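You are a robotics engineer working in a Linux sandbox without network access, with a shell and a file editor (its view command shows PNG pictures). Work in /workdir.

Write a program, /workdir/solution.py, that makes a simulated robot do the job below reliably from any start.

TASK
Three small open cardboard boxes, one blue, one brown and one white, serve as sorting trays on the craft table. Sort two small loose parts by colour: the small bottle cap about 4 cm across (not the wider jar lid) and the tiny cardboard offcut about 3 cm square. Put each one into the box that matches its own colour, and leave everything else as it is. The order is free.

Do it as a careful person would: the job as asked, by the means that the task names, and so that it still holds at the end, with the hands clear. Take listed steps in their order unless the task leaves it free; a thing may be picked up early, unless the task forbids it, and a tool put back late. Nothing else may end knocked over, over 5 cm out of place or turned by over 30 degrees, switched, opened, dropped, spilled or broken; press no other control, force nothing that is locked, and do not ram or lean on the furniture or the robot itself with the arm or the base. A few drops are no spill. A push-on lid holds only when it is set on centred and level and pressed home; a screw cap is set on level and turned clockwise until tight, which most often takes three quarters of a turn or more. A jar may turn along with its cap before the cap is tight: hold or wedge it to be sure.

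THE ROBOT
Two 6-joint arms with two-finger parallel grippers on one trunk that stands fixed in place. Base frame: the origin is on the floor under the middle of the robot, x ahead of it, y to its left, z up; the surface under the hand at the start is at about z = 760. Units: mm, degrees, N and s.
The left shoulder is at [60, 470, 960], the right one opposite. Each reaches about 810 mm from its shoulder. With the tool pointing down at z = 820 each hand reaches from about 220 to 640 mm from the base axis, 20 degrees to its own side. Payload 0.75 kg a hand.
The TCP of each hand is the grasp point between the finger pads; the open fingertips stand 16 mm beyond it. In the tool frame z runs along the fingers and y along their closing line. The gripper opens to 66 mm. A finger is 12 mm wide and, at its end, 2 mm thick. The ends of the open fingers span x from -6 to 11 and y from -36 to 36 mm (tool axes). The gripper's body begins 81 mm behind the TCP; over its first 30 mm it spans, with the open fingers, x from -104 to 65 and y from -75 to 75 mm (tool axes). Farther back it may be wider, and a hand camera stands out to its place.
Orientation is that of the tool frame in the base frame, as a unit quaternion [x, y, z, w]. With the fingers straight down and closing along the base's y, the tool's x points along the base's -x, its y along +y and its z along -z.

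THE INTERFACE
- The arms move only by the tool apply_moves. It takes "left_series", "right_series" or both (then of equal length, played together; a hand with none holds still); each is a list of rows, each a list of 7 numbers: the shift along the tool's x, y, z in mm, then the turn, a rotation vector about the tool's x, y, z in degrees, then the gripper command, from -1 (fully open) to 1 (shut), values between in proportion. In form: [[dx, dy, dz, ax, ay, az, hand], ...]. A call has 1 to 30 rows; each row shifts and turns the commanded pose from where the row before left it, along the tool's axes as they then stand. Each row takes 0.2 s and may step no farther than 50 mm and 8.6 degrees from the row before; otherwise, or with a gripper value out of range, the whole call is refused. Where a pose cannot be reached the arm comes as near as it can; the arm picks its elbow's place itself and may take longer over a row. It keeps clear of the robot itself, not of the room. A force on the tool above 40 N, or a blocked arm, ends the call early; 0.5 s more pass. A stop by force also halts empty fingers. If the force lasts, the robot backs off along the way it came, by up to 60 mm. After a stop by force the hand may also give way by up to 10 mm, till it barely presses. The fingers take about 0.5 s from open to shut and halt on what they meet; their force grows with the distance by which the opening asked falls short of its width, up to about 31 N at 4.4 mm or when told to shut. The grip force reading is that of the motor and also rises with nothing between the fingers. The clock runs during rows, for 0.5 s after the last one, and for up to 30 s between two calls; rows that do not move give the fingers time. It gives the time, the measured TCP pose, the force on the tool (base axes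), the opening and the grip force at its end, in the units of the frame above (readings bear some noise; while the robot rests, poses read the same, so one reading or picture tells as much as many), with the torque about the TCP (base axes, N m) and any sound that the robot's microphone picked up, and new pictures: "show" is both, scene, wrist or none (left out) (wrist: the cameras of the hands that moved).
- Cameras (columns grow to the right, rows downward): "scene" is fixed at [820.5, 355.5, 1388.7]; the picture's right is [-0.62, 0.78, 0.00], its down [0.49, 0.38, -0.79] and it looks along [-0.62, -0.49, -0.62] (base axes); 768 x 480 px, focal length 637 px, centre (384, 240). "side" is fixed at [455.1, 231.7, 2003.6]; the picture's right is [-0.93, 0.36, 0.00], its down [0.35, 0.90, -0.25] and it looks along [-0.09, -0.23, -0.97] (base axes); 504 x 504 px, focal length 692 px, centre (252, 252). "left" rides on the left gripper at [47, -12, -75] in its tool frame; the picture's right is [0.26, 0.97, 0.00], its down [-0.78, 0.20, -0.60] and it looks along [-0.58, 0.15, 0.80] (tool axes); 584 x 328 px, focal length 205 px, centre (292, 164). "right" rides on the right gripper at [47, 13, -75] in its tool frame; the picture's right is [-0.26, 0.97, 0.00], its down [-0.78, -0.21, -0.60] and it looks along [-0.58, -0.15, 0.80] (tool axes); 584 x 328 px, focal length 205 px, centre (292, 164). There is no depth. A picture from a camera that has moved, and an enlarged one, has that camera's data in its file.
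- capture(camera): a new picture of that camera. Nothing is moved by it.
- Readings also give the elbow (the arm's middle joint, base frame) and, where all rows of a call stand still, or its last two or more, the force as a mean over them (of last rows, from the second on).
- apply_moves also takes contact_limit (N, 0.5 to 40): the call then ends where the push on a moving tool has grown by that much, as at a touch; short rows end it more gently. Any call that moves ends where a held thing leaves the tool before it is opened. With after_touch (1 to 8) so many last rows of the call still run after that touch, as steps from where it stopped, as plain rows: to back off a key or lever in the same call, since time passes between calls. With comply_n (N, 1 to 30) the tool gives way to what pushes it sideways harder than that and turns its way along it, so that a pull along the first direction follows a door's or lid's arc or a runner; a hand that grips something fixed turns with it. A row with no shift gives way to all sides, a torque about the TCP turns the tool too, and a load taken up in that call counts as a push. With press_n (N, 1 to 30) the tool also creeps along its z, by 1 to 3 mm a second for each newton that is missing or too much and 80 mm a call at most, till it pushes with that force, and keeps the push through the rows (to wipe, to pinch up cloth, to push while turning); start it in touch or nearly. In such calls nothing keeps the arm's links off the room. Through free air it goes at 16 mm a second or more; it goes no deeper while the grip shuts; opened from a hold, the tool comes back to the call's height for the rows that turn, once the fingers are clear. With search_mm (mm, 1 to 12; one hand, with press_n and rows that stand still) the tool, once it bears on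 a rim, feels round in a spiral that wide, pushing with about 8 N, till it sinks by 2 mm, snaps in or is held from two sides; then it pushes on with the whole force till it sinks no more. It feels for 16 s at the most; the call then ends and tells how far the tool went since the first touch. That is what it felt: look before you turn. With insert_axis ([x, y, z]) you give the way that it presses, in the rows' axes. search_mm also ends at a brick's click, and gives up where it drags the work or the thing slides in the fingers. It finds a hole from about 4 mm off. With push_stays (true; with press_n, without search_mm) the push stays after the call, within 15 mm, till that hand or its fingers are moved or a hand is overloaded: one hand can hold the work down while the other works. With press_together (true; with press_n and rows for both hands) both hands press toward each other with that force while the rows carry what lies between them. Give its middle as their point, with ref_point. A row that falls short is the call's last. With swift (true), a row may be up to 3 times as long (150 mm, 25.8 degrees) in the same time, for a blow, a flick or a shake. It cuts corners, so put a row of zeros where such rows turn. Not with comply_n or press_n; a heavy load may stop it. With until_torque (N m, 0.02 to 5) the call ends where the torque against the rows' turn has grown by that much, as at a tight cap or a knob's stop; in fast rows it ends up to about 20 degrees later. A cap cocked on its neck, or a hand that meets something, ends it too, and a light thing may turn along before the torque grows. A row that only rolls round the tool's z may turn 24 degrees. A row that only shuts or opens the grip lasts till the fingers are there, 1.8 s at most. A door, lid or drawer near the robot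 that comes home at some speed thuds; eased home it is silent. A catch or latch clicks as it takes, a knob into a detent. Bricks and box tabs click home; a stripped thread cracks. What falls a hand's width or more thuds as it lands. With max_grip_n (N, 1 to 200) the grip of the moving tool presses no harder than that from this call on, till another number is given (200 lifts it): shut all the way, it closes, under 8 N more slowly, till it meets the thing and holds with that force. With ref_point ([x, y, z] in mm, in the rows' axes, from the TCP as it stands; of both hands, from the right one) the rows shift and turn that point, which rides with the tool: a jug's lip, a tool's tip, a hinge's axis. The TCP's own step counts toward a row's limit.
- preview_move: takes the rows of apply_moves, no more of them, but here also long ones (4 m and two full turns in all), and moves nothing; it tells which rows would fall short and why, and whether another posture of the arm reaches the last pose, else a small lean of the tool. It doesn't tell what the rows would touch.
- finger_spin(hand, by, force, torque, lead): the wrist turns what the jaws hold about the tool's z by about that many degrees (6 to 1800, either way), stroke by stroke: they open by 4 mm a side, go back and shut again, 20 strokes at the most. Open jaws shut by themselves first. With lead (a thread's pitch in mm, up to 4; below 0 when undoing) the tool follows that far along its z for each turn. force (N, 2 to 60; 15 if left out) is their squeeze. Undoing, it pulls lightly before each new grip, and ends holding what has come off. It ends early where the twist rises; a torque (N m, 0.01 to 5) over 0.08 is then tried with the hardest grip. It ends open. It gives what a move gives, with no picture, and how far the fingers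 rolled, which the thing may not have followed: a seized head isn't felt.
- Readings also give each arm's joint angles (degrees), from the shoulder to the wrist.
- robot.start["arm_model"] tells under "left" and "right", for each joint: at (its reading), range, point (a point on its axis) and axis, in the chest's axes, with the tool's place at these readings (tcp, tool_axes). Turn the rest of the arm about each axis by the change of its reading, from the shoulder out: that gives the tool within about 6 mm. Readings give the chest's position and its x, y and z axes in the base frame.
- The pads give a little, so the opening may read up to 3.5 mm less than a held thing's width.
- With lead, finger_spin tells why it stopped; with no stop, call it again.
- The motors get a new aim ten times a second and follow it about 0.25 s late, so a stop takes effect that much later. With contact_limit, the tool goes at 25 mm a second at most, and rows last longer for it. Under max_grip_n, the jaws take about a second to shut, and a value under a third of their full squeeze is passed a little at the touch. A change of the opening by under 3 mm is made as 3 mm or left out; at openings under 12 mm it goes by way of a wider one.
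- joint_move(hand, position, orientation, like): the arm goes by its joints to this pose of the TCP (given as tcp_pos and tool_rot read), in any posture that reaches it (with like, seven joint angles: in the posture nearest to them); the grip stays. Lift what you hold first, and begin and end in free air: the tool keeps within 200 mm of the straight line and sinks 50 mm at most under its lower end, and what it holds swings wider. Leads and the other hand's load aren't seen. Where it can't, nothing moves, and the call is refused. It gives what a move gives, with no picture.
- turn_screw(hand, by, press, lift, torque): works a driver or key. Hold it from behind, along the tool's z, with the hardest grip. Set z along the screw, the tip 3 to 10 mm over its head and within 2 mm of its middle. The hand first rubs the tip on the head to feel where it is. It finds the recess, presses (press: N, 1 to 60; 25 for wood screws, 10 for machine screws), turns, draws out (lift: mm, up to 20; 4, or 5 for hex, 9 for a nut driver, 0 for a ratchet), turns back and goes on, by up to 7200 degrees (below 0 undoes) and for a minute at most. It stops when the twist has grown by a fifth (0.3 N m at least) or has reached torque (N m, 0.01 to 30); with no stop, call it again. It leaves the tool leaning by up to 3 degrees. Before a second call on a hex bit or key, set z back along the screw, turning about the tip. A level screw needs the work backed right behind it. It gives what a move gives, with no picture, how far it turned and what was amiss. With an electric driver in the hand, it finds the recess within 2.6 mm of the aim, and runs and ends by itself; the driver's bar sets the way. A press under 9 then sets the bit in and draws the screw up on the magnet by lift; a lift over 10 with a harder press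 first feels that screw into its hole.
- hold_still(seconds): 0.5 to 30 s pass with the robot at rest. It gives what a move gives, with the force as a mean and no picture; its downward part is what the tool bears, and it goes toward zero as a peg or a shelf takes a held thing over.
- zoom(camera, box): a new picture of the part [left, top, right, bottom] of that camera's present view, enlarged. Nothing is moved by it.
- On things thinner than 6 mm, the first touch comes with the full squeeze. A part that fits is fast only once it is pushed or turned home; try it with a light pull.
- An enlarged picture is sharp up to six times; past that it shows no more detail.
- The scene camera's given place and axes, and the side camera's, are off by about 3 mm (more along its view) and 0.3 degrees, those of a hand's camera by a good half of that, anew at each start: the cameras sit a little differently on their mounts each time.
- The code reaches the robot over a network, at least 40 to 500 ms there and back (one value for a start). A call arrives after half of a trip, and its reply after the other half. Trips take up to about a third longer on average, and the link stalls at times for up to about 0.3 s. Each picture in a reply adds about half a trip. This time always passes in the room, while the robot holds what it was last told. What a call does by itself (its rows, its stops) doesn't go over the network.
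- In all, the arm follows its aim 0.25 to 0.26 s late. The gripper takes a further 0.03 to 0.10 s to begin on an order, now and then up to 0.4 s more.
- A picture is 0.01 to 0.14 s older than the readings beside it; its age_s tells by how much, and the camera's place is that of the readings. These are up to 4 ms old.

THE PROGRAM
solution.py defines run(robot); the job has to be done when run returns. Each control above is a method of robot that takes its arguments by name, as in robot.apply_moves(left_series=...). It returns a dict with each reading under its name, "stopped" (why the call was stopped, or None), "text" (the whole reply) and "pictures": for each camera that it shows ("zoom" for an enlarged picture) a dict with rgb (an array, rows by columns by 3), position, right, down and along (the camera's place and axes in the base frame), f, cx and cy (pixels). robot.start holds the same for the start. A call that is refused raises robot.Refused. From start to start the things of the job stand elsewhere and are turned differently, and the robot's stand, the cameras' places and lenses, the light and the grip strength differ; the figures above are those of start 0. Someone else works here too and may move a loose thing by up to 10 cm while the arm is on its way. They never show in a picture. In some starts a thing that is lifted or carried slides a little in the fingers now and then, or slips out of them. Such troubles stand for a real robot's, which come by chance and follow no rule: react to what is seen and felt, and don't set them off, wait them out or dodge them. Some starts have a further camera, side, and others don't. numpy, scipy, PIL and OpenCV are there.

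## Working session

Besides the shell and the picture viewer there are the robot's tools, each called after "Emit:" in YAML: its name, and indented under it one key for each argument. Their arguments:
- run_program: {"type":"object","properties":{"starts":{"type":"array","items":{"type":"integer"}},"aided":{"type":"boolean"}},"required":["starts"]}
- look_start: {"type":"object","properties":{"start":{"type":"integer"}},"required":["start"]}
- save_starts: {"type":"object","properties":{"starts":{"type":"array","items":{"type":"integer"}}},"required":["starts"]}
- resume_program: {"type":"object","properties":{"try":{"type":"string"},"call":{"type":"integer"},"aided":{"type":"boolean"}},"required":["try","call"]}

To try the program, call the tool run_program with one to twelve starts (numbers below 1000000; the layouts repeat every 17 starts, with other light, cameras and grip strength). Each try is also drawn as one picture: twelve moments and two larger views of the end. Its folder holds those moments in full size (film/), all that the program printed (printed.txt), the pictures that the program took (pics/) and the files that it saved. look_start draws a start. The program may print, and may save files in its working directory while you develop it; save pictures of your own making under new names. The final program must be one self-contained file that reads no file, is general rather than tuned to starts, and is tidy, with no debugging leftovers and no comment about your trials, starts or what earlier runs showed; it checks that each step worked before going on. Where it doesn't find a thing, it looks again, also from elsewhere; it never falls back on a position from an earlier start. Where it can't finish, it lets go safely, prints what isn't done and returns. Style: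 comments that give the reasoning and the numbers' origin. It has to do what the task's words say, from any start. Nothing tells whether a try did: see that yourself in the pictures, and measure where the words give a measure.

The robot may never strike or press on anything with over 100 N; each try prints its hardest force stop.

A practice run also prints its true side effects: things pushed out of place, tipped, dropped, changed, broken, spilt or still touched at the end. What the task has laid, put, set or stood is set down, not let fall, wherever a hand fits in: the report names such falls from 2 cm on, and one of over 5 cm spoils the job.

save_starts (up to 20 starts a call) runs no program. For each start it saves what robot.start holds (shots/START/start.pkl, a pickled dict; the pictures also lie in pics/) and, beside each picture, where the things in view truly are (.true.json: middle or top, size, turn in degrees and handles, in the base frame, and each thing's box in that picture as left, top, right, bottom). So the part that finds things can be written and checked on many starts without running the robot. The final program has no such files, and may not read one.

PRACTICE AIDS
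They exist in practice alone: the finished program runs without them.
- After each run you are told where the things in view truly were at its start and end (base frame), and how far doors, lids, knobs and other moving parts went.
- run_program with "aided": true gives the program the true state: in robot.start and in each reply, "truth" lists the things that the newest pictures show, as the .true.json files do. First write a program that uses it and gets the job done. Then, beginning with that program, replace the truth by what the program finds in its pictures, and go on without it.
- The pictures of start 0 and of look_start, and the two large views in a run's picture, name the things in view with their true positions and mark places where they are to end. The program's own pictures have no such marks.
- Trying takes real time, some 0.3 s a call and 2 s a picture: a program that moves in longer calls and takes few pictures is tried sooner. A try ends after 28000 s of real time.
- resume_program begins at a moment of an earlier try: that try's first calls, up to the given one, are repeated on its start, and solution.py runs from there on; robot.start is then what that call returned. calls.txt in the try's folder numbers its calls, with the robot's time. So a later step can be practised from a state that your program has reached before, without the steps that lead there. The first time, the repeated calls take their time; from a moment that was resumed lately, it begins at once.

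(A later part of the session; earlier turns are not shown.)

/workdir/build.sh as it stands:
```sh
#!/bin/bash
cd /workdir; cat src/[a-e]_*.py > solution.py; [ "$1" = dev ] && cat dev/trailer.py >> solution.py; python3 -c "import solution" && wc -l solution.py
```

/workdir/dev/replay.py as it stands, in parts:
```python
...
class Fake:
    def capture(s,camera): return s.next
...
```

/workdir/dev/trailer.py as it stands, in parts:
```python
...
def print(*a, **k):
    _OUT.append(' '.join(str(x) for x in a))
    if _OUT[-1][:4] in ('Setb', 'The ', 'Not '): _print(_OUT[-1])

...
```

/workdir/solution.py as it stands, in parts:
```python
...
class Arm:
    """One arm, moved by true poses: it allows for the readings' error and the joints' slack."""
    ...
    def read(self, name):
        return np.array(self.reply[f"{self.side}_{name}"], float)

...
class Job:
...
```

Emit:
run_program:
  starts: [71003,120457,333331,480022,555119,602718,777001,812346,904513,990007,64213,250808]
  aided: false

```text
start 71003: the program ran to its end; ended at 177 s after 100 calls; force stops 0; side effects: none; picture: runs/021_start71003/film.png
truly, at the start (base frame, mm): lid middle [420.0, -100.0, 768.0], turned -90.0 degrees; blue cardboard box middle [525.0, -72.0, 785.0], turned 130.0 degrees; cardboard offcut middle [365.0, 65.0, 762.0], turned -8.0 degrees; brown cardboard box middle [495.0, 71.0, 785.0], turned 165.0 degrees; white cardboard box middle [520.0, -250.0, 795.0], turned -90.0 degrees; lid middle [635.0, 385.0, 767.0], turned -90.0 degrees; ribbed cardboard piece middle [712.0, 17.0, 766.0], turned -165.0 degrees; smooth cardboard piece middle [704.0, -9.0, 762.0], turned 179.0 degrees
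truly, at the end (base frame, mm): lid middle [528.0, -69.0, 772.0], turned -47.0 degrees; blue cardboard box middle [526.0, -71.0, 785.0], turned 130.0 degrees; cardboard offcut middle [511.0, 81.0, 766.0], turned -103.0 degrees; brown cardboard box middle [492.0, 72.0, 785.0], turned 165.0 degrees; white cardboard box middle [520.0, -250.0, 795.0], turned -90.0 degrees
truly, parts that move: blue cardboard drawer slides from 0 (shut) to 82 (open) mm: 0 at the start, 0 to 0 on the way, 0 at the end; white cardboard drawer slides from 0 (shut) to 82 (open) mm: 0 at the start, 0 to 0 on the way, 0 at the end; yellow cardboard drawer slides from 0 (shut) to 82 (open) mm: 0 at the start, 0 to 0 on the way, 0 at the end; green cardboard drawer slides from 0 (shut) to 82 (open) mm: 0 at the start, 0 to 0 on the way, 0 at the end
The offcut is in the brown box.
The cap is in the blue box.

start 120457: the program ran to its end; ended at 187 s after 97 calls; force stops 0; side effects: none; picture: runs/021_start120457/film.png
truly, at the start (base frame, mm): lid middle [370.0, -100.0, 768.0], turned -90.0 degrees; blue cardboard box middle [472.0, -108.0, 785.0], turned -1.0 degrees; cardboard offcut middle [407.0, 24.0, 762.0], turned -55.0 degrees; brown cardboard box middle [377.0, 122.0, 785.0], turned 136.0 degrees; white cardboard box middle [470.0, -250.0, 795.0], turned -90.0 degrees; blue cardboard drawer middle [657.0, -376.0, 852.0], slid to 0.0 (shut 0.0, open 82.0); white cardboard drawer middle [657.0, -376.0, 787.0], slid to 0.0 (shut 0.0, open 82.0); smooth cardboard piece middle [654.0, -9.0, 762.0], turned 179.0 degrees; yellow cardboard drawer middle [657.0, -465.0, 852.0], slid to 0.0 (shut 0.0, open 82.0); ribbed cardboard piece middle [662.0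, 17.0, 766.0], turned -165.0 degrees; cardboard drawer organiser middle [665.0, -465.0, 829.0], turned -90.0 degrees
truly, at the end (base frame, mm): lid middle [471.0, -108.0, 772.0], turned 171.0 degrees; blue cardboard box middle [473.0, -107.0, 785.0], turned -1.0 degrees; cardboard offcut middle [377.0, 115.0, 766.0], turned 49.0 degrees; brown cardboard box middle [377.0, 122.0, 785.0], turned 136.0 degrees; white cardboard box middle [470.0, -250.0, 795.0], turned -90.0 degrees; narrow card strip middle [527.0, 524.0, 761.0], turned -94.0 degrees; lid middle [585.0, 385.0, 767.0], turned -90.0 degrees; blue cardboard drawer middle [657.0, -376.0, 852.0], slid to 0.0 (shut 0.0, open 82.0); narrow card strip middle [555.0, 530.0, 761.0], turned -87.0 degrees; yellow cardboard drawer middle [657.0, -465.0, 852.0], slid to 0.0 (shut 0.0, open 82.0)
truly, parts that move: blue cardboard drawer slides from 0 (shut) to 82 (open) mm: 0 at the start, 0 to 0 on the way, 0 at the end; white cardboard drawer slides from 0 (shut) to 82 (open) mm: 0 at the start, 0 to 0 on the way, 0 at the end; yellow cardboard drawer slides from 0 (shut) to 82 (open) mm: 0 at the start, 0 to 0 on the way, 0 at the end; green cardboard drawer slides from 0 (shut) to 82 (open) mm: 0 at the start, 0 to 0 on the way, 0 at the end
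The offcut is in the brown box.
The cap is in the blue box.

start 333331: the program ran to its end; ended at 183 s after 104 calls; force stops 0; side effects: none; picture: runs/021_start333331/film.png
truly, at the start (base frame, mm): lid middle [370.0, -100.0, 768.0], turned -90.0 degrees; blue cardboard box middle [472.0, -108.0, 785.0], turned -1.0 degrees; cardboard offcut middle [407.0, 24.0, 762.0], turned -55.0 degrees; brown cardboard box middle [377.0, 122.0, 785.0], turned 136.0 degrees; white cardboard box middle [470.0, -250.0, 795.0], turned -90.0 degrees; ribbed cardboard piece middle [662.0, 17.0, 766.0], turned -165.0 degrees; smooth cardboard piece middle [654.0, -9.0, 762.0], turned 179.0 degrees; lid middle [585.0, 385.0, 767.0], turned -90.0 degrees; blue cardboard drawer middle [657.0, -376.0, 852.0], slid to 0.0 (shut 0.0, open 82.0)
truly, at the end (base frame, mm): lid middle [471.0, -108.0, 772.0], turned 178.0 degrees; blue cardboard box middle [473.0, -107.0, 785.0], turned -1.0 degrees; cardboard offcut middle [371.0, 116.0, 766.0], turned 56.0 degrees; brown cardboard box middle [378.0, 122.0, 785.0], turned 136.0 degrees; white cardboard box middle [470.0, -250.0, 795.0], turned -90.0 degrees; lid middle [585.0, 385.0, 767.0], turned -90.0 degrees; narrow card strip middle [527.0, 524.0, 761.0], turned -94.0 degrees; blue cardboard drawer middle [657.0, -376.0, 852.0], slid to 0.0 (shut 0.0, open 82.0); narrow card strip middle [555.0, 530.0, 761.0], turned -87.0 degrees; yellow cardboard drawer middle [657.0, -465.0, 852.0], slid to 0.0 (shut 0.0, open 82.0)
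truly, parts that move: blue cardboard drawer slides from 0 (shut) to 82 (open) mm: 0 at the start, 0 to 0 on the way, 0 at the end; yellow cardboard drawer slides from 0 (shut) to 82 (open) mm: 0 at the start, 0 to 0 on the way, 0 at the end; white cardboard drawer slides from 0 (shut) to 82 (open) mm: 0 at the start, 0 to 0 on the way, 0 at the end; green cardboard drawer slides from 0 (shut) to 82 (open) mm: 0 at the start, 0 to 0 on the way, 0 at the end
The offcut is in the brown box.
The cap is in the blue box.

start 480022: the program ran to its end; ended at 191 s after 103 calls; force stops 0; side effects: none; picture: runs/021_start480022/film.png
truly, at the start (base frame, mm): lid middle [320.0, -100.0, 768.0], turned -90.0 degrees; blue cardboard box middle [469.0, -85.0, 785.0], turned 72.0 degrees; cardboard offcut middle [290.0, 115.0, 762.0], turned 94.0 degrees; brown cardboard box middle [412.0, 53.0, 785.0], turned -117.0 degrees; white cardboard box middle [420.0, -250.0, 795.0], turned -90.0 degrees; ribbed cardboard piece middle [612.0, 17.0, 766.0], turned -165.0 degrees; smooth cardboard piece middle [604.0, -9.0, 762.0], turned 179.0 degrees; lid middle [535.0, 385.0, 767.0], turned -90.0 degrees; blue cardboard drawer middle [607.0, -376.0, 852.0], slid to 0.0 (shut 0.0, open 82.0); taped cardboard square middle [684.0, 244.0, 762.0], turned -167.0 degrees; white cardboard drawer middle [607.0, -376.0, 787.0], slid to 0.0 (shut 0.0, open 82.0); glue jar middle [640.0, 385.0, 794.0], turned -90.0 degrees
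truly, at the end (base frame, mm): lid middle [469.0, -83.0, 772.0], turned -108.0 degrees; blue cardboard box middle [470.0, -84.0, 785.0], turned 72.0 degrees; cardboard offcut middle [413.0, 56.0, 766.0], turned 64.0 degrees; brown cardboard box middle [414.0, 54.0, 785.0], turned -117.0 degrees; white cardboard box middle [420.0, -250.0, 795.0], turned -90.0 degrees; blue cardboard drawer middle [607.0, -376.0, 852.0], slid to 0.0 (shut 0.0, open 82.0); lid middle [535.0, 385.0, 767.0], turned -90.0 degrees; yellow cardboard drawer middle [607.0, -465.0, 852.0], slid to 0.0 (shut 0.0, open 82.0); cardboard drawer organiser middle [615.0, -465.0, 829.0], turned -90.0 degrees; white cardboard drawer middle [607.0, -376.0, 787.0], slid to 0.0 (shut 0.0, open 82.0); red cardboard drawer middle [607.0, -555.0, 852.0], slid to 0.0 (shut 0.0, open 82.0); green cardboard drawer middle [607.0, -465.0, 787.0], slid to 0.0 (shut 0.0, open 82.0); glue jar middle [640.0, 385.0, 794.0], turned -90.0 degrees
truly, parts that move: blue cardboard drawer slides from 0 (shut) to 82 (open) mm: 0 at the start, 0 to 0 on the way, 0 at the end; white cardboard drawer slides from 0 (shut) to 82 (open) mm: 0 at the start, 0 to 0 on the way, 0 at the end; yellow cardboard drawer slides from 0 (shut) to 82 (open) mm: 0 at the start, 0 to 0 on the way, 0 at the end; red cardboard drawer slides from 0 (shut) to 82 (open) mm: 0 at the start, 0 to 0 on the way, 0 at the end; green cardboard drawer slides from 0 (shut) to 82 (open) mm: 0 at the start, 0 to 0 on the way, 0 at the end
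The offcut is in the brown box.
The cap is in the blue box.

start 555119: the program ran to its end; ended at 281 s after 141 calls; force stops 0; side effects: none; picture: runs/021_start555119/film.png
truly, at the start (base frame, mm): lid middle [320.0, -100.0, 768.0], turned -90.0 degrees; blue cardboard box middle [537.0, -152.0, 785.0], turned 103.0 degrees; cardboard offcut middle [424.0, -25.0, 762.0], turned -99.0 degrees; brown cardboard box middle [433.0, 166.0, 785.0], turned -88.0 degrees; white cardboard box middle [420.0, -250.0, 795.0], turned -90.0 degrees; blue cardboard drawer middle [607.0, -376.0, 852.0], slid to 0.0 (shut 0.0, open 82.0); smooth cardboard piece middle [604.0, -9.0, 762.0], turned 179.0 degrees; white cardboard drawer middle [607.0, -376.0, 787.0], slid to 0.0 (shut 0.0, open 82.0); ribbed cardboard piece middle [612.0, 17.0, 766.0], turned -165.0 degrees; yellow cardboard drawer middle [607.0, -465.0, 852.0], slid to 0.0 (shut 0.0, open 82.0); cardboard drawer organiser middle [615.0, -465.0, 829.0], turned -90.0 degrees; green cardboard drawer middle [607.0, -465.0, 787.0], slid to 0.0 (shut 0.0, open 82.0); glue brush middle [752.0, -208.0, 765.0], turned 69.0 degrees
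truly, at the end (base frame, mm): lid middle [539.0, -150.0, 772.0], turned -66.0 degrees; blue cardboard box middle [539.0, -151.0, 785.0], turned 103.0 degrees; cardboard offcut middle [443.0, 165.0, 766.0], turned -175.0 degrees; brown cardboard box middle [435.0, 168.0, 785.0], turned -88.0 degrees; white cardboard box middle [420.0, -250.0, 795.0], turned -90.0 degrees; blue cardboard drawer middle [607.0, -376.0, 852.0], slid to 0.0 (shut 0.0, open 82.0); lid middle [535.0, 385.0, 767.0], turned -90.0 degrees; narrow card strip middle [477.0, 524.0, 761.0], turned -94.0 degrees; yellow cardboard drawer middle [607.0, -465.0, 852.0], slid to 0.0 (shut 0.0, open 82.0); cardboard drawer organiser middle [615.0, -465.0, 829.0], turned -90.0 degrees; white cardboard drawer middle [607.0, -376.0, 787.0], slid to 0.0 (shut 0.0, open 82.0); red cardboard drawer middle [607.0, -555.0, 852.0], slid to 0.0 (shut 0.0, open 82.0); green cardboard drawer middle [607.0, -465.0, 787.0], slid to 0.0 (shut 0.0, open 82.0); glue jar middle [640.0, 385.0, 794.0], turned -90.0 degrees
truly, parts that move: blue cardboard drawer slides from 0 (shut) to 82 (open) mm: 0 at the start, 0 to 0 on the way, 0 at the end; white cardboard drawer slides from 0 (shut) to 82 (open) mm: 0 at the start, 0 to 0 on the way, 0 at the end; yellow cardboard drawer slides from 0 (shut) to 82 (open) mm: 0 at the start, 0 to 0 on the way, 0 at the end; green cardboard drawer slides from 0 (shut) to 82 (open) mm: 0 at the start, 0 to 0 on the way, 0 at the end; red cardboard drawer slides from 0 (shut) to 82 (open) mm: 0 at the start, 0 to 0 on the way, 0 at the end
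Setback: stopped in row 4 (left hand): the held thing left the tool; the commanded pose is now the measured one
The offcut is in the brown box.
The cap is in the blue box.

start 602718: the program ran to its end; ended at 204 s after 102 calls; force stops 0; side effects: none; picture: runs/021_start602718/film.png
truly, at the start (base frame, mm): lid middle [370.0, -150.0, 768.0], turned -90.0 degrees; blue cardboard box middle [543.0, -20.0, 785.0], turned -86.0 degrees; cardboard offcut middle [401.0, 4.0, 762.0], turned 73.0 degrees; brown cardboard box middle [496.0, 107.0, 785.0], turned -105.0 degrees; white cardboard box middle [470.0, -300.0, 795.0], turned -90.0 degrees; lid middle [585.0, 335.0, 767.0], turned -90.0 degrees
truly, at the end (base frame, mm): lid middle [558.0, -1.0, 772.0], turned -80.0 degrees; blue cardboard box middle [543.0, -21.0, 785.0], turned -85.0 degrees; cardboard offcut middle [499.0, 110.0, 766.0], turned 72.0 degrees; brown cardboard box middle [499.0, 108.0, 785.0], turned -105.0 degrees; white cardboard box middle [470.0, -300.0, 795.0], turned -90.0 degrees; narrow card strip middle [527.0, 474.0, 761.0], turned -94.0 degrees; lid middle [585.0, 335.0, 767.0], turned -90.0 degrees; narrow card strip middle [555.0, 480.0, 761.0], turned -87.0 degrees; blue cardboard drawer middle [657.0, -426.0, 852.0], slid to 0.0 (shut 0.0, open 82.0); yellow cardboard drawer middle [657.0, -515.0, 852.0], slid to 0.0 (shut 0.0, open 82.0)
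truly, parts that move: blue cardboard drawer slides from 0 (shut) to 82 (open) mm: 0 at the start, 0 to 0 on the way, 0 at the end; white cardboard drawer slides from 0 (shut) to 82 (open) mm: 0 at the start, 0 to 0 on the way, 0 at the end; yellow cardboard drawer slides from 0 (shut) to 82 (open) mm: 0 at the start, 0 to 0 on the way, 0 at the end
The offcut is in the brown box.
The cap is in the blue box.

start 777001: the program ran to its end; ended at 195 s after 96 calls; force stops 0; side effects: none; picture: runs/021_start777001/film.png
truly, at the start (base frame, mm): lid middle [370.0, -150.0, 768.0], turned -90.0 degrees; blue cardboard box middle [415.0, -48.0, 785.0], turned -37.0 degrees; cardboard offcut middle [282.0, 92.0, 762.0], turned -133.0 degrees; brown cardboard box middle [464.0, 124.0, 785.0], turned 107.0 degrees; white cardboard box middle [470.0, -300.0, 795.0], turned -90.0 degrees; lid middle [585.0, 335.0, 767.0], turned -90.0 degrees; smooth cardboard piece middle [654.0, -59.0, 762.0], turned 179.0 degrees; ribbed cardboard piece middle [662.0, -33.0, 766.0], turned -165.0 degrees; narrow card strip middle [527.0, 474.0, 761.0], turned -94.0 degrees; glue jar middle [690.0, 335.0, 794.0], turned -90.0 degrees
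truly, at the end (base frame, mm): lid middle [416.0, -45.0, 772.0], turned -37.0 degrees; blue cardboard box middle [415.0, -48.0, 785.0], turned -37.0 degrees; cardboard offcut middle [464.0, 121.0, 766.0], turned -159.0 degrees; brown cardboard box middle [465.0, 120.0, 785.0], turned 107.0 degrees; white cardboard box middle [470.0, -300.0, 795.0], turned -90.0 degrees; narrow card strip middle [527.0, 474.0, 761.0], turned -94.0 degrees; narrow card strip middle [555.0, 480.0, 761.0], turned -87.0 degrees; lid middle [585.0, 335.0, 767.0], turned -90.0 degrees; blue cardboard drawer middle [657.0, -426.0, 852.0], slid to 0.0 (shut 0.0, open 82.0); yellow cardboard drawer middle [657.0, -515.0, 852.0], slid to 0.0 (shut 0.0, open 82.0)
truly, parts that move: yellow cardboard drawer slides from 0 (shut) to 82 (open) mm: 0 at the start, 0 to 0 on the way, 0 at the end; white cardboard drawer slides from 0 (shut) to 82 (open) mm: 0 at the start, 0 to 0 on the way, 0 at the end; blue cardboard drawer slides from 0 (shut) to 82 (open) mm: 0 at the start, 0 to 0 on the way, 0 at the end
The offcut is in the brown box.
The cap is in the blue box.

start 812346: the program ran to its end; ended at 269 s after 144 calls; force stops 0; side effects: none; picture: runs/021_start812346/film.png
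truly, at the start (base frame, mm): lid middle [320.0, -100.0, 768.0], turned -90.0 degrees; blue cardboard box middle [537.0, -152.0, 785.0], turned 103.0 degrees; cardboard offcut middle [424.0, -25.0, 762.0], turned -99.0 degrees; brown cardboard box middle [433.0, 166.0, 785.0], turned -88.0 degrees; white cardboard box middle [420.0, -250.0, 795.0], turned -90.0 degrees; ribbed cardboard piece middle [612.0, 17.0, 766.0], turned -165.0 degrees; smooth cardboard piece middle [604.0, -9.0, 762.0], turned 179.0 degrees; lid middle [535.0, 385.0, 767.0], turned -90.0 degrees; blue cardboard drawer middle [607.0, -376.0, 852.0], slid to 0.0 (shut 0.0, open 82.0); taped cardboard square middle [684.0, 244.0, 762.0], turned -167.0 degrees
truly, at the end (base frame, mm): lid middle [531.0, -154.0, 772.0], turned -77.0 degrees; blue cardboard box middle [537.0, -152.0, 785.0], turned 103.0 degrees; cardboard offcut middle [439.0, 163.0, 766.0], turned -177.0 degrees; brown cardboard box middle [435.0, 160.0, 785.0], turned -88.0 degrees; white cardboard box middle [420.0, -250.0, 795.0], turned -90.0 degrees; blue cardboard drawer middle [607.0, -376.0, 852.0], slid to 0.0 (shut 0.0, open 82.0); lid middle [535.0, 385.0, 767.0], turned -90.0 degrees; narrow card strip middle [477.0, 524.0, 761.0], turned -94.0 degrees; yellow cardboard drawer middle [607.0, -465.0, 852.0], slid to 0.0 (shut 0.0, open 82.0); narrow card strip middle [505.0, 530.0, 761.0], turned -87.0 degrees; cardboard drawer organiser middle [615.0, -465.0, 829.0], turned -90.0 degrees; white cardboard drawer middle [607.0, -376.0, 787.0], slid to 0.0 (shut 0.0, open 82.0); red cardboard drawer middle [607.0, -555.0, 852.0], slid to 0.0 (shut 0.0, open 82.0); green cardboard drawer middle [607.0, -465.0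, 787.0], slid to 0.0 (shut 0.0, open 82.0); glue jar middle [640.0, 385.0, 794.0], turned -90.0 degrees
truly, parts that move: blue cardboard drawer slides from 0 (shut) to 82 (open) mm: 0 at the start, 0 to 0 on the way, 0 at the end; yellow cardboard drawer slides from 0 (shut) to 82 (open) mm: 0 at the start, 0 to 0 on the way, 0 at the end; white cardboard drawer slides from 0 (shut) to 82 (open) mm: 0 at the start, 0 to 0 on the way, 0 at the end; red cardboard drawer slides from 0 (shut) to 82 (open) mm: 0 at the start, 0 to 0 on the way, 0 at the end; green cardboard drawer slides from 0 (shut) to 82 (open) mm: 0 at the start, 0 to 0 on the way, 0 at the end
Setback: stopped in row 4 (left hand): the held thing left the tool; the commanded pose is now the measured one
The offcut is in the brown box.
The cap is in the blue box.

start 904513: the program ran to its end; ended at 204 s after 115 calls; force stops 0; side effects: none; picture: runs/021_start904513/film.png
truly, at the start (base frame, mm): lid middle [420.0, -100.0, 768.0], turned -90.0 degrees; blue cardboard box middle [525.0, -72.0, 785.0], turned 130.0 degrees; cardboard offcut middle [365.0, 65.0, 762.0], turned -8.0 degrees; brown cardboard box middle [495.0, 71.0, 785.0], turned 165.0 degrees; white cardboard box middle [520.0, -250.0, 795.0], turned -90.0 degrees
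truly, at the end (base frame, mm): lid middle [527.0, -70.0, 772.0], turned -51.0 degrees; blue cardboard box middle [526.0, -71.0, 785.0], turned 130.0 degrees; cardboard offcut middle [514.0, 77.0, 766.0], turned -101.0 degrees; brown cardboard box middle [495.0, 70.0, 785.0], turned 166.0 degrees; white cardboard box middle [520.0, -250.0, 795.0], turned -90.0 degrees
truly, parts that move: blue cardboard drawer slides from 0 (shut) to 82 (open) mm: 0 at the start, 0 to 0 on the way, 0 at the end; white cardboard drawer slides from 0 (shut) to 82 (open) mm: 0 at the start, 0 to 0 on the way, 0 at the end; yellow cardboard drawer slides from 0 (shut) to 82 (open) mm: 0 at the start, 0 to 0 on the way, 0 at the end; green cardboard drawer slides from 0 (shut) to 82 (open) mm: 0 at the start, 0 to 0 on the way, 0 at the end
The offcut is in the brown box.
The cap is in the blue box.

start 990007: the program ran to its end; ended at 186 s after 97 calls; force stops 0; side effects: none; picture: runs/021_start990007/film.png
truly, at the start (base frame, mm): lid middle [370.0, -100.0, 768.0], turned -90.0 degrees; blue cardboard box middle [472.0, -108.0, 785.0], turned -1.0 degrees; cardboard offcut middle [407.0, 24.0, 762.0], turned -55.0 degrees; brown cardboard box middle [377.0, 122.0, 785.0], turned 136.0 degrees; white cardboard box middle [470.0, -250.0, 795.0], turned -90.0 degrees; blue cardboard drawer middle [657.0, -376.0, 852.0], slid to 0.0 (shut 0.0, open 82.0); white cardboard drawer middle [657.0, -376.0, 787.0], slid to 0.0 (shut 0.0, open 82.0); lid middle [585.0, 385.0, 767.0], turned -90.0 degrees; ribbed cardboard piece middle [662.0, 17.0, 766.0], turned -165.0 degrees; yellow cardboard drawer middle [657.0, -465.0, 852.0], slid to 0.0 (shut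 0.0, open 82.0); smooth cardboard piece middle [654.0, -9.0, 762.0], turned 179.0 degrees
truly, at the end (base frame, mm): lid middle [473.0, -108.0, 772.0], turned 179.0 degrees; blue cardboard box middle [473.0, -107.0, 785.0], turned -1.0 degrees; cardboard offcut middle [380.0, 126.0, 766.0], turned 48.0 degrees; brown cardboard box middle [376.0, 122.0, 785.0], turned 136.0 degrees; white cardboard box middle [470.0, -250.0, 795.0], turned -90.0 degrees; narrow card strip middle [527.0, 524.0, 761.0], turned -94.0 degrees; lid middle [585.0, 385.0, 767.0], turned -90.0 degrees; blue cardboard drawer middle [657.0, -376.0, 852.0], slid to 0.0 (shut 0.0, open 82.0); narrow card strip middle [555.0, 530.0, 761.0], turned -87.0 degrees; yellow cardboard drawer middle [657.0, -465.0, 852.0], slid to 0.0 (shut 0.0, open 82.0)
truly, parts that move: blue cardboard drawer slides from 0 (shut) to 82 (open) mm: 0 at the start, 0 to 0 on the way, 0 at the end; white cardboard drawer slides from 0 (shut) to 82 (open) mm: 0 at the start, 0 to 0 on the way, 0 at the end; yellow cardboard drawer slides from 0 (shut) to 82 (open) mm: 0 at the start, 0 to 0 on the way, 0 at the end; green cardboard drawer slides from 0 (shut) to 82 (open) mm: 0 at the start, 0 to 0 on the way, 0 at the end
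The offcut is in the brown box.
The cap is in the blue box.

start 64213: the program ran to its end; ended at 172 s after 107 calls; force stops 0; side effects: none; picture: runs/021_start64213/film.png
truly, at the start (base frame, mm): lid middle [370.0, -150.0, 768.0], turned -90.0 degrees; blue cardboard box middle [478.0, -104.0, 785.0], turned -61.0 degrees; cardboard offcut middle [286.0, 120.0, 762.0], turned -58.0 degrees; brown cardboard box middle [458.0, 73.0, 785.0], turned 111.0 degrees; white cardboard box middle [470.0, -300.0, 795.0], turned -90.0 degrees
truly, at the end (base frame, mm): lid middle [478.0, -103.0, 772.0], turned -69.0 degrees; blue cardboard box middle [478.0, -104.0, 785.0], turned -61.0 degrees; cardboard offcut middle [465.0, 74.0, 766.0], turned -63.0 degrees; brown cardboard box middle [457.0, 76.0, 785.0], turned 111.0 degrees; white cardboard box middle [470.0, -300.0, 795.0], turned -90.0 degrees; narrow card strip middle [527.0, 474.0, 761.0], turned -94.0 degrees; narrow card strip middle [555.0, 480.0, 761.0], turned -87.0 degrees; lid middle [585.0, 335.0, 767.0], turned -90.0 degrees; blue cardboard drawer middle [657.0, -426.0, 852.0], slid to 0.0 (shut 0.0, open 82.0); yellow cardboard drawer middle [657.0, -515.0, 852.0], slid to 0.0 (shut 0.0, open 82.0)
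truly, parts that move: blue cardboard drawer slides from 0 (shut) to 82 (open) mm: 0 at the start, 0 to 0 on the way, 0 at the end; white cardboard drawer slides from 0 (shut) to 82 (open) mm: 0 at the start, 0 to 0 on the way, 0 at the end; yellow cardboard drawer slides from 0 (shut) to 82 (open) mm: 0 at the start, 0 to 0 on the way, 0 at the end
The offcut is in the brown box.
The cap is in the blue box.

start 250808: the program ran to its end; ended at 199 s after 111 calls; force stops 0; side effects: none; picture: runs/021_start250808/film.png
truly, at the start (base frame, mm): lid middle [370.0, -50.0, 768.0], turned -90.0 degrees; blue cardboard box middle [468.0, -56.0, 785.0], turned -128.0 degrees; cardboard offcut middle [341.0, 123.0, 762.0], turned 177.0 degrees; brown cardboard box middle [482.0, 103.0, 785.0], turned 147.0 degrees; white cardboard box middle [470.0, -200.0, 795.0], turned -90.0 degrees; blue cardboard drawer middle [657.0, -326.0, 852.0], slid to 0.0 (shut 0.0, open 82.0); smooth cardboard piece middle [654.0, 41.0, 762.0], turned 179.0 degrees
truly, at the end (base frame, mm): lid middle [528.0, -1.0, 772.0], turned 73.0 degrees; blue cardboard box middle [514.0, -26.0, 785.0], turned -128.0 degrees; cardboard offcut middle [485.0, 96.0, 766.0], turned -119.0 degrees; brown cardboard box middle [482.0, 102.0, 785.0], turned 147.0 degrees; white cardboard box middle [470.0, -200.0, 795.0], turned -90.0 degrees; lid middle [585.0, 435.0, 767.0], turned -90.0 degrees; yellow cardboard drawer middle [657.0, -415.0, 852.0], slid to 0.0 (shut 0.0, open 82.0); blue cardboard drawer middle [657.0, -326.0, 852.0], slid to 0.0 (shut 0.0, open 82.0); narrow card strip middle [527.0, 574.0, 761.0], turned -94.0 degrees; red cardboard drawer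 middle [657.0, -505.0, 852.0], slid to 0.0 (shut 0.0, open 82.0); cardboard drawer organiser middle [665.0, -415.0, 829.0], turned -90.0 degrees; narrow card strip middle [555.0, 580.0, 761.0], turned -87.0 degrees
truly, parts that move: blue cardboard drawer slides from 0 (shut) to 82 (open) mm: 0 at the start, 0 to 0 on the way, 0 at the end; yellow cardboard drawer slides from 0 (shut) to 82 (open) mm: 0 at the start, 0 to 0 on the way, 0 at the end; red cardboard drawer slides from 0 (shut) to 82 (open) mm: 0 at the start, 0 to 0 on the way, 0 at the end; white cardboard drawer slides from 0 (shut) to 82 (open) mm: 0 at the start, 0 to 0 on the way, 0 at the end
Setback: the blue box has been moved
The offcut is in the brown box.
The cap is in the blue box.
```

```bash
cd /workdir && for s in 555119 812346; do echo == $s; n=$(grep -n "left the tool" runs/021_start$s/calls.txt | head -1 | cut -d: -f1); echo $n; sed -n 20,50p runs/021_start$s/calls.txt | cut -c1-170; done; grep -n "plan_grasp left\|SHUT\|LOWER" runs/019_start4999/dev.txt | head -12 | cut -c1-200
```

```text
== 555119

20 45.2 s apply_moves
21 46.9 s apply_moves
22 48.5 s apply_moves
23 50.0 s apply_moves
24 51.5 s apply_moves
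25 53.0 s apply_moves
26 54.5 s apply_moves
27 55.6 s apply_moves
28 58.7 s apply_moves
29 60.9 s apply_moves
30 64.6 s apply_moves
31 66.3 s apply_moves
32 73.0 s apply_moves
33 73.2 s capture
34 85.2 s apply_moves
35 86.5 s apply_moves
36 86.7 s capture
37 92.1 s apply_moves
38 95.4 s apply_moves
39 96.8 s apply_moves
40 97.0 s capture
41 104.2 s apply_moves
42 104.5 s capture
43 111.7 s apply_moves
44 114.6 s apply_moves
45 116.0 s apply_moves
46 116.2 s capture
47 118.8 s apply_moves
48 120.7 s apply_moves
49 122.0 s apply_moves
50 122.3 s capture
== 812346

20 42.9 s capture
21 43.2 s capture
22 45.8 s apply_moves
23 47.9 s apply_moves
24 49.5 s apply_moves
25 51.0 s apply_moves
26 52.6 s apply_moves
27 54.1 s apply_moves
28 55.2 s apply_moves
29 58.5 s apply_moves
30 61.0 s apply_moves
31 64.7 s apply_moves
32 66.4 s apply_moves
33 73.2 s apply_moves
34 73.4 s capture
35 85.8 s apply_moves
36 86.0 s capture
37 91.3 s apply_moves
38 94.5 s apply_moves
39 94.7 s capture
40 98.7 s apply_moves
41 98.8 s capture
42 101.1 s apply_moves
43 103.0 s apply_moves
44 104.2 s apply_moves
45 105.5 s apply_moves
46 105.7 s capture
47 106.0 s capture
48 108.5 s apply_moves
49 109.8 s apply_moves
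50 110.0 s capture
14:plan_grasp left plan [423.5 -25.5 761.6][78. 16.  0.] o52 c5.6 0.0s
21:plan_grasp left plan [423.5 -25.5 761.6][78. 16.  0.] o52 c5.7 0.0s
25:plan_grasp left plan [424.2 -25.5 761.6][78. 16.  0.] o52 c4.7 0.0s
44:LOWER True [424.6 -26.9 761.1][77.7 16.4 -0.6] goal [423.5 -24.8 761.6][78. 16.  0.]
45:SHUT 28.8 13.3 [422.6 -27.9 761.2][77.7 16.7 -0.6]
72:LOWER True [433.9 166.6 763.6][2.9 0.2 0.6] goal [433.3 166.1 768.1][3.4 0.  0. ]
89:plan_grasp left plan [ 319.8 -101.2  765. ][-50. -20.   0.] o58 c4.5 0.1s
112:LOWER False [ 319.1 -103.   764.3][ 0.4 -0.4  0.3] goal [ 319.2 -102.8  765. ][0. 0. 0.]
113:SHUT 33.0 12.2 [ 318.6 -103.6  763.5][ 0.4 -0.3  0.3]
137:LOWER True [ 540.3 -152.2  771.5][12.7 -8.5  0. ] goal [ 538.3 -153.5  768.9][12.8 -8.   0. ]
```

View /workdir/runs/021_start555119/film.png

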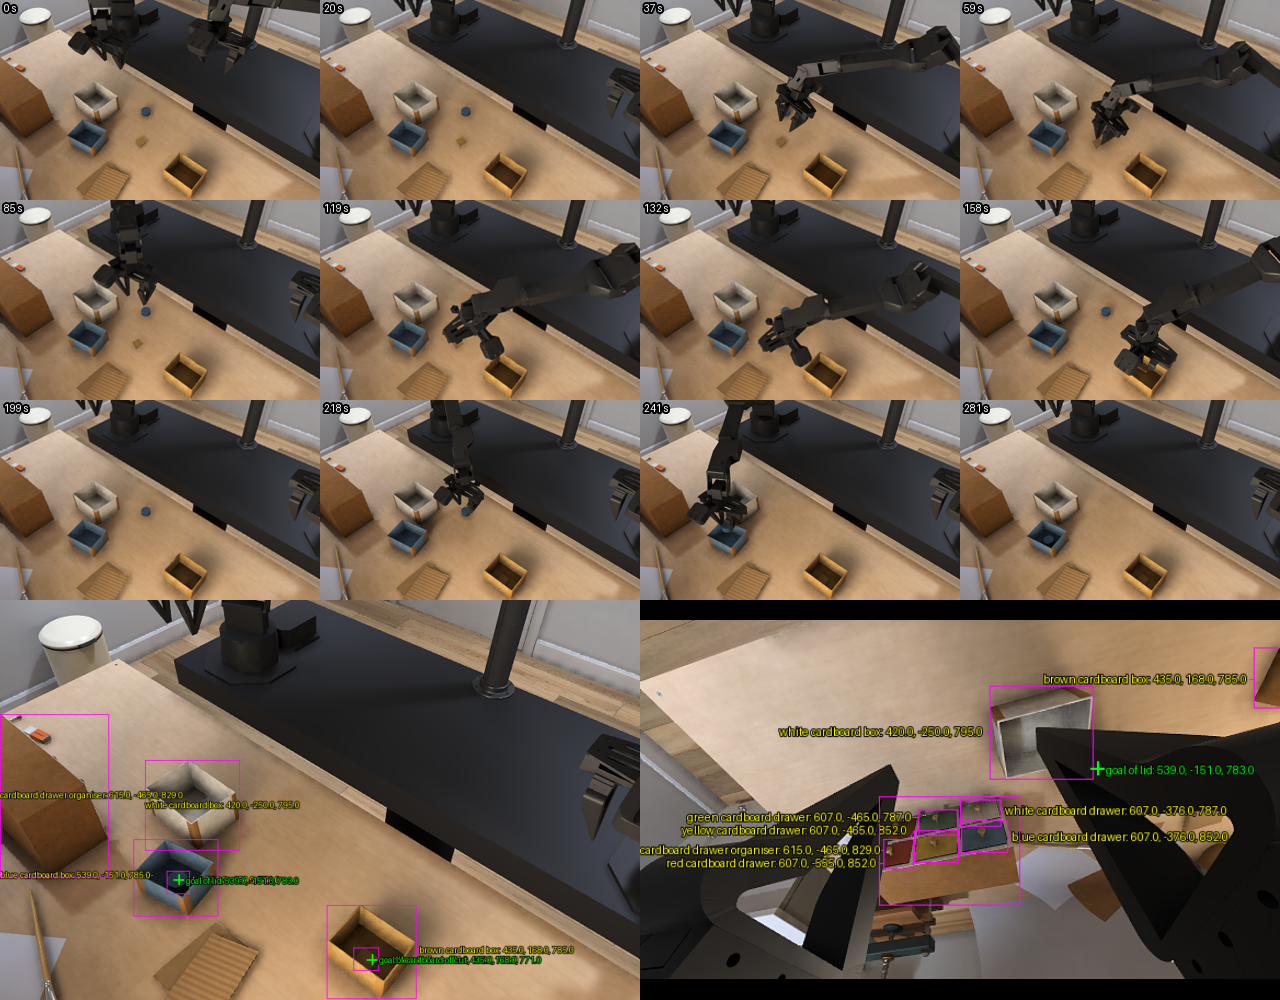

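```bash
cd /workdir && ./build.sh dev && cat >> solution.py <<'E'
_pick = Job.pick
class _Done(BaseException): pass
_shut, _rise = Arm.shut, Arm.rise
def _cap(arm):
    arm.robot.capture(camera=arm.side)
    r = arm.robot.capture(camera='scene')
    print('   TRUTH', [(t['centre'], t['size'], t['yaw']) for t in r.get('truth', []) if t['name'] == 'cardboard offcut'], arm.read('width'), arm.read('finger_force'))
def shut(s):
    _cap(s); _shut(s); _cap(s)
Arm.shut = shut
def pick(s, name):
    try:
        arm = _pick(s, name); _cap(arm)
    except Setback as e:
        print('Setback', e); _cap(s.arms[0])
    raise _Done
Job.pick = pick
_run2 = run
def run(robot):
    try: _run2(robot)
    except _Done: pass
E
```

```text
1301 solution.py
```

Emit:
run_program:
  starts: [555119,812346]
  aided: true

```text
start 555119: the program ran to its end; ended at 59 s after 33 calls; force stops 0; side effects: none; picture: runs/022_start555119/film.png
truly, at the start (base frame, mm): lid middle [320.0, -100.0, 768.0], turned -90.0 degrees; blue cardboard box middle [537.0, -152.0, 785.0], turned 103.0 degrees; cardboard offcut middle [424.0, -25.0, 762.0], turned -99.0 degrees; brown cardboard box middle [433.0, 166.0, 785.0], turned -88.0 degrees; white cardboard box middle [420.0, -250.0, 795.0], turned -90.0 degrees; blue cardboard drawer middle [607.0, -376.0, 852.0], slid to 0.0 (shut 0.0, open 82.0); smooth cardboard piece middle [604.0, -9.0, 762.0], turned 179.0 degrees; white cardboard drawer middle [607.0, -376.0, 787.0], slid to 0.0 (shut 0.0, open 82.0); ribbed cardboard piece middle [612.0, 17.0, 766.0], turned -165.0 degrees; yellow cardboard drawer middle [607.0, -465.0, 852.0], slid to 0.0 (shut 0.0, open 82.0); cardboard drawer organiser middle [615.0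, -465.0, 829.0], turned -90.0 degrees; green cardboard drawer middle [607.0, -465.0, 787.0], slid to 0.0 (shut 0.0, open 82.0); glue brush middle [752.0, -208.0, 765.0], turned 69.0 degrees
truly, at the end (base frame, mm): lid middle [320.0, -100.0, 768.0], turned -90.0 degrees; blue cardboard box middle [537.0, -152.0, 785.0], turned 103.0 degrees; cardboard offcut middle [430.0, -25.0, 762.0], turned -100.0 degrees; brown cardboard box middle [433.0, 166.0, 785.0], turned -88.0 degrees; smooth cardboard piece middle [604.0, -9.0, 762.0], turned 179.0 degrees; ribbed cardboard piece middle [612.0, 17.0, 766.0], turned -165.0 degrees; white cardboard box middle [420.0, -250.0, 795.0], turned -90.0 degrees; double cardboard panel middle [746.0, 138.0, 763.0], turned -171.0 degrees; blue cardboard drawer middle [607.0, -376.0, 852.0], slid to 0.0 (shut 0.0, open 82.0); yellow cardboard drawer middle [607.0, -465.0, 852.0], slid to 0.0 (shut 0.0, open 82.0); glue brush middle [752.0, -208.0, 765.0], turned 69.0 degrees; kraft paper strip middle [796.0, 35.0, 760.0], its own corners [[846.0, 46.0, 760.0], [746.0, 53.0, 760.0], [746.0, 22.0, 760.0], [846.0, 18.0, 760.0]], 100% lying open; white cardboard drawer middle [607.0, -376.0, 787.0], slid to 0.0 (shut 0.0, open 82.0); cardboard drawer organiser middle [615.0, -465.0, 829.0], turned -90.0 degrees; red cardboard drawer middle [607.0, -555.0, 852.0], slid to 0.0 (shut 0.0, open 82.0); green cardboard drawer middle [607.0, -465.0, 787.0], slid to 0.0 (shut 0.0, open 82.0)
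truly, parts that move: blue cardboard drawer slides from 0 (shut) to 82 (open) mm: 0 at the start, 0 to 0 on the way, 0 at the end; white cardboard drawer slides from 0 (shut) to 82 (open) mm: 0 at the start, 0 to 0 on the way, 0 at the end; yellow cardboard drawer slides from 0 (shut) to 82 (open) mm: 0 at the start, 0 to 0 on the way, 0 at the end; green cardboard drawer slides from 0 (shut) to 82 (open) mm: 0 at the start, 0 to 0 on the way, 0 at the end; red cardboard drawer slides from 0 (shut) to 82 (open) mm: 0 at the start, 0 to 0 on the way, 0 at the end
Setback stopped in row 4 (left hand): the held thing left the tool; the commanded pose is now the measured one

start 812346: the program ran to its end; ended at 58 s after 33 calls; force stops 0; side effects: none; picture: runs/022_start812346/film.png
truly, at the start (base frame, mm): lid middle [320.0, -100.0, 768.0], turned -90.0 degrees; blue cardboard box middle [537.0, -152.0, 785.0], turned 103.0 degrees; cardboard offcut middle [424.0, -25.0, 762.0], turned -99.0 degrees; brown cardboard box middle [433.0, 166.0, 785.0], turned -88.0 degrees; white cardboard box middle [420.0, -250.0, 795.0], turned -90.0 degrees; ribbed cardboard piece middle [612.0, 17.0, 766.0], turned -165.0 degrees; smooth cardboard piece middle [604.0, -9.0, 762.0], turned 179.0 degrees; lid middle [535.0, 385.0, 767.0], turned -90.0 degrees; blue cardboard drawer middle [607.0, -376.0, 852.0], slid to 0.0 (shut 0.0, open 82.0); taped cardboard square middle [684.0, 244.0, 762.0], turned -167.0 degrees
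truly, at the end (base frame, mm): lid middle [320.0, -100.0, 768.0], turned -90.0 degrees; blue cardboard box middle [537.0, -152.0, 785.0], turned 103.0 degrees; cardboard offcut middle [426.0, -25.0, 762.0], turned -100.0 degrees; brown cardboard box middle [433.0, 166.0, 785.0], turned -88.0 degrees; smooth cardboard piece middle [604.0, -9.0, 762.0], turned 179.0 degrees; ribbed cardboard piece middle [612.0, 17.0, 766.0], turned -165.0 degrees; white cardboard box middle [420.0, -250.0, 795.0], turned -90.0 degrees; blue cardboard drawer middle [607.0, -376.0, 852.0], slid to 0.0 (shut 0.0, open 82.0); double cardboard panel middle [746.0, 138.0, 763.0], turned -171.0 degrees; narrow card strip middle [784.0, -23.0, 761.0], turned 154.0 degrees; taped cardboard square middle [684.0, 244.0, 762.0], turned -167.0 degrees; yellow cardboard drawer middle [607.0, -465.0, 852.0], slid to 0.0 (shut 0.0, open 82.0); white paper strip middle [789.0, -69.0, 761.0], its own corners [[832.0, -57.0, 760.0], [748.0, -56.0, 761.0], [747.0, -80.0, 761.0], [831.0, -82.0, 760.0]], 100% lying open; glue brush middle [752.0, -208.0, 765.0], turned 69.0 degrees; kraft paper strip middle [796.0, 35.0, 760.0], its own corners [[846.0, 46.0, 760.0], [746.0, 53.0, 760.0], [746.0, 22.0, 760.0], [846.0, 18.0, 760.0]], 100% lying open; white cardboard drawer middle [607.0, -376.0, 787.0], slid to 0.0 (shut 0.0, open 82.0)
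truly, parts that move: blue cardboard drawer slides from 0 (shut) to 82 (open) mm: 0 at the start, 0 to 0 on the way, 0 at the end; yellow cardboard drawer slides from 0 (shut) to 82 (open) mm: 0 at the start, 0 to 0 on the way, 0 at the end; white cardboard drawer slides from 0 (shut) to 82 (open) mm: 0 at the start, 0 to 0 on the way, 0 at the end; red cardboard drawer slides from 0 (shut) to 82 (open) mm: 0 at the start, 0 to 0 on the way, 0 at the end; green cardboard drawer slides from 0 (shut) to 82 (open) mm: 0 at the start, 0 to 0 on the way, 0 at the end
Setback stopped in row 4 (left hand): the held thing left the tool; the commanded pose is now the measured one
```

```bash
cd /workdir && for s in 555119 812346; do tail -14 runs/022_start$s/dev.txt | cut -c1-210; done; cat dev/big.py | head -20; ls runs/022_start555119/pics | grep left.png; python3 - <<'E'
import cv2,glob,numpy as np
rows=[]
for s in (555119,812346):
    fs=sorted(glob.glob(f'runs/022_start{s}/pics/*_left.png'))[-3:]
    ims=[cv2.imread(f)[60:220,200:400] for f in fs]
    rows.append(np.hstack([cv2.resize((255*(i/255.)**0.7).astype(np.uint8),None,fx=2.5,fy=2.5,interpolation=cv2.INTER_CUBIC) for i in ims]))
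cv2.imwrite('pics/slip.png',np.vstack(rows))
E
```

```text
  mv#18 l [414.6 -30.2 778.7][-192.1   20.2   -0.3] err [-0.3 -1.1  0.6][0.  0.1 0.2] lead [ 0.2  0.5 -0.1 -0.1 -0.1  0. ] F [-7.8 10.9  5.4] w52.0
  mv#19 l [416.5 -30.6 773.3][-192.1   20.4   -0. ] err [-0.  -0.1  0. ][0.  0.1 0.1] lead [ 0.2  0.6 -0.4 -0.2  0.2  0.1] F [-3.8  7.1  4.6] w52.0
  mv#20 l [418.1 -31.  768.8][-192.1   20.5    0.1] err [-0.4  1.5 -1.8][ 0.1 -0.3 -0.3] lead [ 0.2  0.5 -0.4 -0.2 -0.1  0.2] F [-10.3  15.1   4.7] w52.0
  mv#21 l [418.9 -30.1 764.5][-192.    20.2   -0.2] err [-0.4 -0.6 -0.3][0.  0.  0.1] lead [ 0.2  0.4 -0.4 -0.1  0.   0.3] F [-12.4  19.9   5. ] w52.0
  mv#22 l [419.9 -31.1 761.7][-192.    20.2   -0.1] err [ 1.3 -1.   0.7][-0.   0.1 -0. ] lead [ 0.2  0.2  0.3 -0.1 -0.3  0.1] F [-12.9  22.7   4.4] w52.0
  mv#23 l [421.7 -32.  759.9][-192.    20.4   -0.1] err [-0.4 -0.4  2.4][0.  0.1 0.1] lead [ 0.2  0.5  0.  -0.2 -0.2  0.2] F [-4.9  6.3  7.6] w51.6
  mv#24 l [421.8 -32.2 759.8][-192.    20.5   -0. ] err [ 0.  -0.9  2.5][0. 0. 0.] lead [ 0.2  0.6  0.4 -0.1 -0.7  0.1] F [-14.6  20.7   8.5] w51.6
LOWER True [422.  -33.2 762.3][-192.1   20.5    0.1] goal [420.5 -31.5 762. ][-192.   20.    0.]
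   TRUTH [([424.0, -25.0, 762.0], [31.0, 32.0, 4.0], -99.0)] 51.6 0.0
SHUT 27.6 13.8 [423.6 -32.9 762.1][-192.1   20.6    0.1]
   TRUTH [([426.0, -27.0, 762.0], [31.0, 32.0, 4.0], -100.0)] 27.6 13.8
   STOP 31 stopped in row 4 (left hand): the held thing left the tool; the commanded pose is now the measured one
Setback stopped in row 4 (left hand): the held thing left the tool; the commanded pose is now the measured one
   TRUTH [([430.0, -25.0, 762.0], [31.0, 32.0, 4.0], -100.0)] 0.8 0.1
search_table view off/br [422.5 -33. ] 78.0 s0.80 0.1s
  mv#19 l [415.9 -32.3 780.5][-192.1   20.1   -0. ] err [ 1.  -0.6  0.2][0.  0.3 0.1] lead [ 0.2  0.6 -0.3 -0.1 -0.1  0.3] F [-8.1 11.6  4.4] w52.0
  mv#20 l [418.3 -32.5 774.7][-192.1   20.3    0.1] err [-0.   0.3 -0.2][-0.1 -0.1 -0. ] lead [ 0.1  0.6 -0.4  0.  -0.1  0. ] F [-7.1 11.5  4.9] w52.0
  mv#21 l [419.8 -32.4 769.5][-192.2   20.2    0.1] err [ 0.2  1.3 -1.2][ 0.1 -0.1 -0.1] lead [ 0.   0.6 -0.5  0.  -0.1  0.1] F [-11.3  18.7   4.2] w52.0
  mv#22 l [421.  -31.9 765.8][-192.1   20.1   -0. ] err [ 0.6  0.2 -0.8][0. 0. 0.] lead [-0.   0.5 -0.4  0.1  0.   0. ] F [-9.4 15.1  4.9] w52.0
  mv#23 l [422.4 -32.4 762.5][-192.1   20.1   -0. ] err [-0.6  0.6  1.3][0. 0. 0.] lead [-0.   0.8 -0.8  0.   0.1  0.1] F [-11.1  18.1   3.8] w52.0
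  mv#24 l [422.7 -32.5 761.3][-192.1   20.1   -0. ] err [ 0.1 -1.1  2.4][-0.1  0.3  0.1] lead [ 0.1  0.9 -0.4 -0.1  0.1  0.1] F [-13.4  21.5   6.8] w52.0
LOWER True [423.6 -34.9 764.2][-192.    20.5    0.2] goal [422.5 -33.  762. ][-192.   20.    0.]
   TRUTH [([424.0, -25.0, 762.0], [31.0, 32.0, 4.0], -99.0)] 52.0 0.0
SHUT 26.9 15.1 [424.8 -35.5 765.3][-192.3   20.4    0. ]
   TRUTH [([425.0, -27.0, 762.0], [31.0, 32.0, 4.0], -100.0)] 26.9 15.1
   STOP 31 stopped in row 4 (left hand): the held thing left the tool; the commanded pose is now the measured one
Setback stopped in row 4 (left hand): the held thing left the tool; the commanded pose is now the measured one
   TRUTH [([426.0, -25.0, 762.0], [31.0, 32.0, 4.0], -100.0)] 0.0 7.4
import re,numpy as np,sys
for l in open(sys.argv[1]):
    m=re.search(r' rel \[(.*)\]',l)
    if m and l[0]=='0' and np.linalg.norm(np.array(m[1].split(),float))>3.5: print(l,end='')
    elif l[0]=='0' and ']' in l and not re.search(r'(bl|br|wh)\d',l) and float(l.split('[')[1].split(']')[0].split()[2])>850: print('   NONE',l,end='')
000_left.png
011_left.png
014_left.png
018_left.png
021_left.png
032_left.png
035_left.png
038_left.png
```

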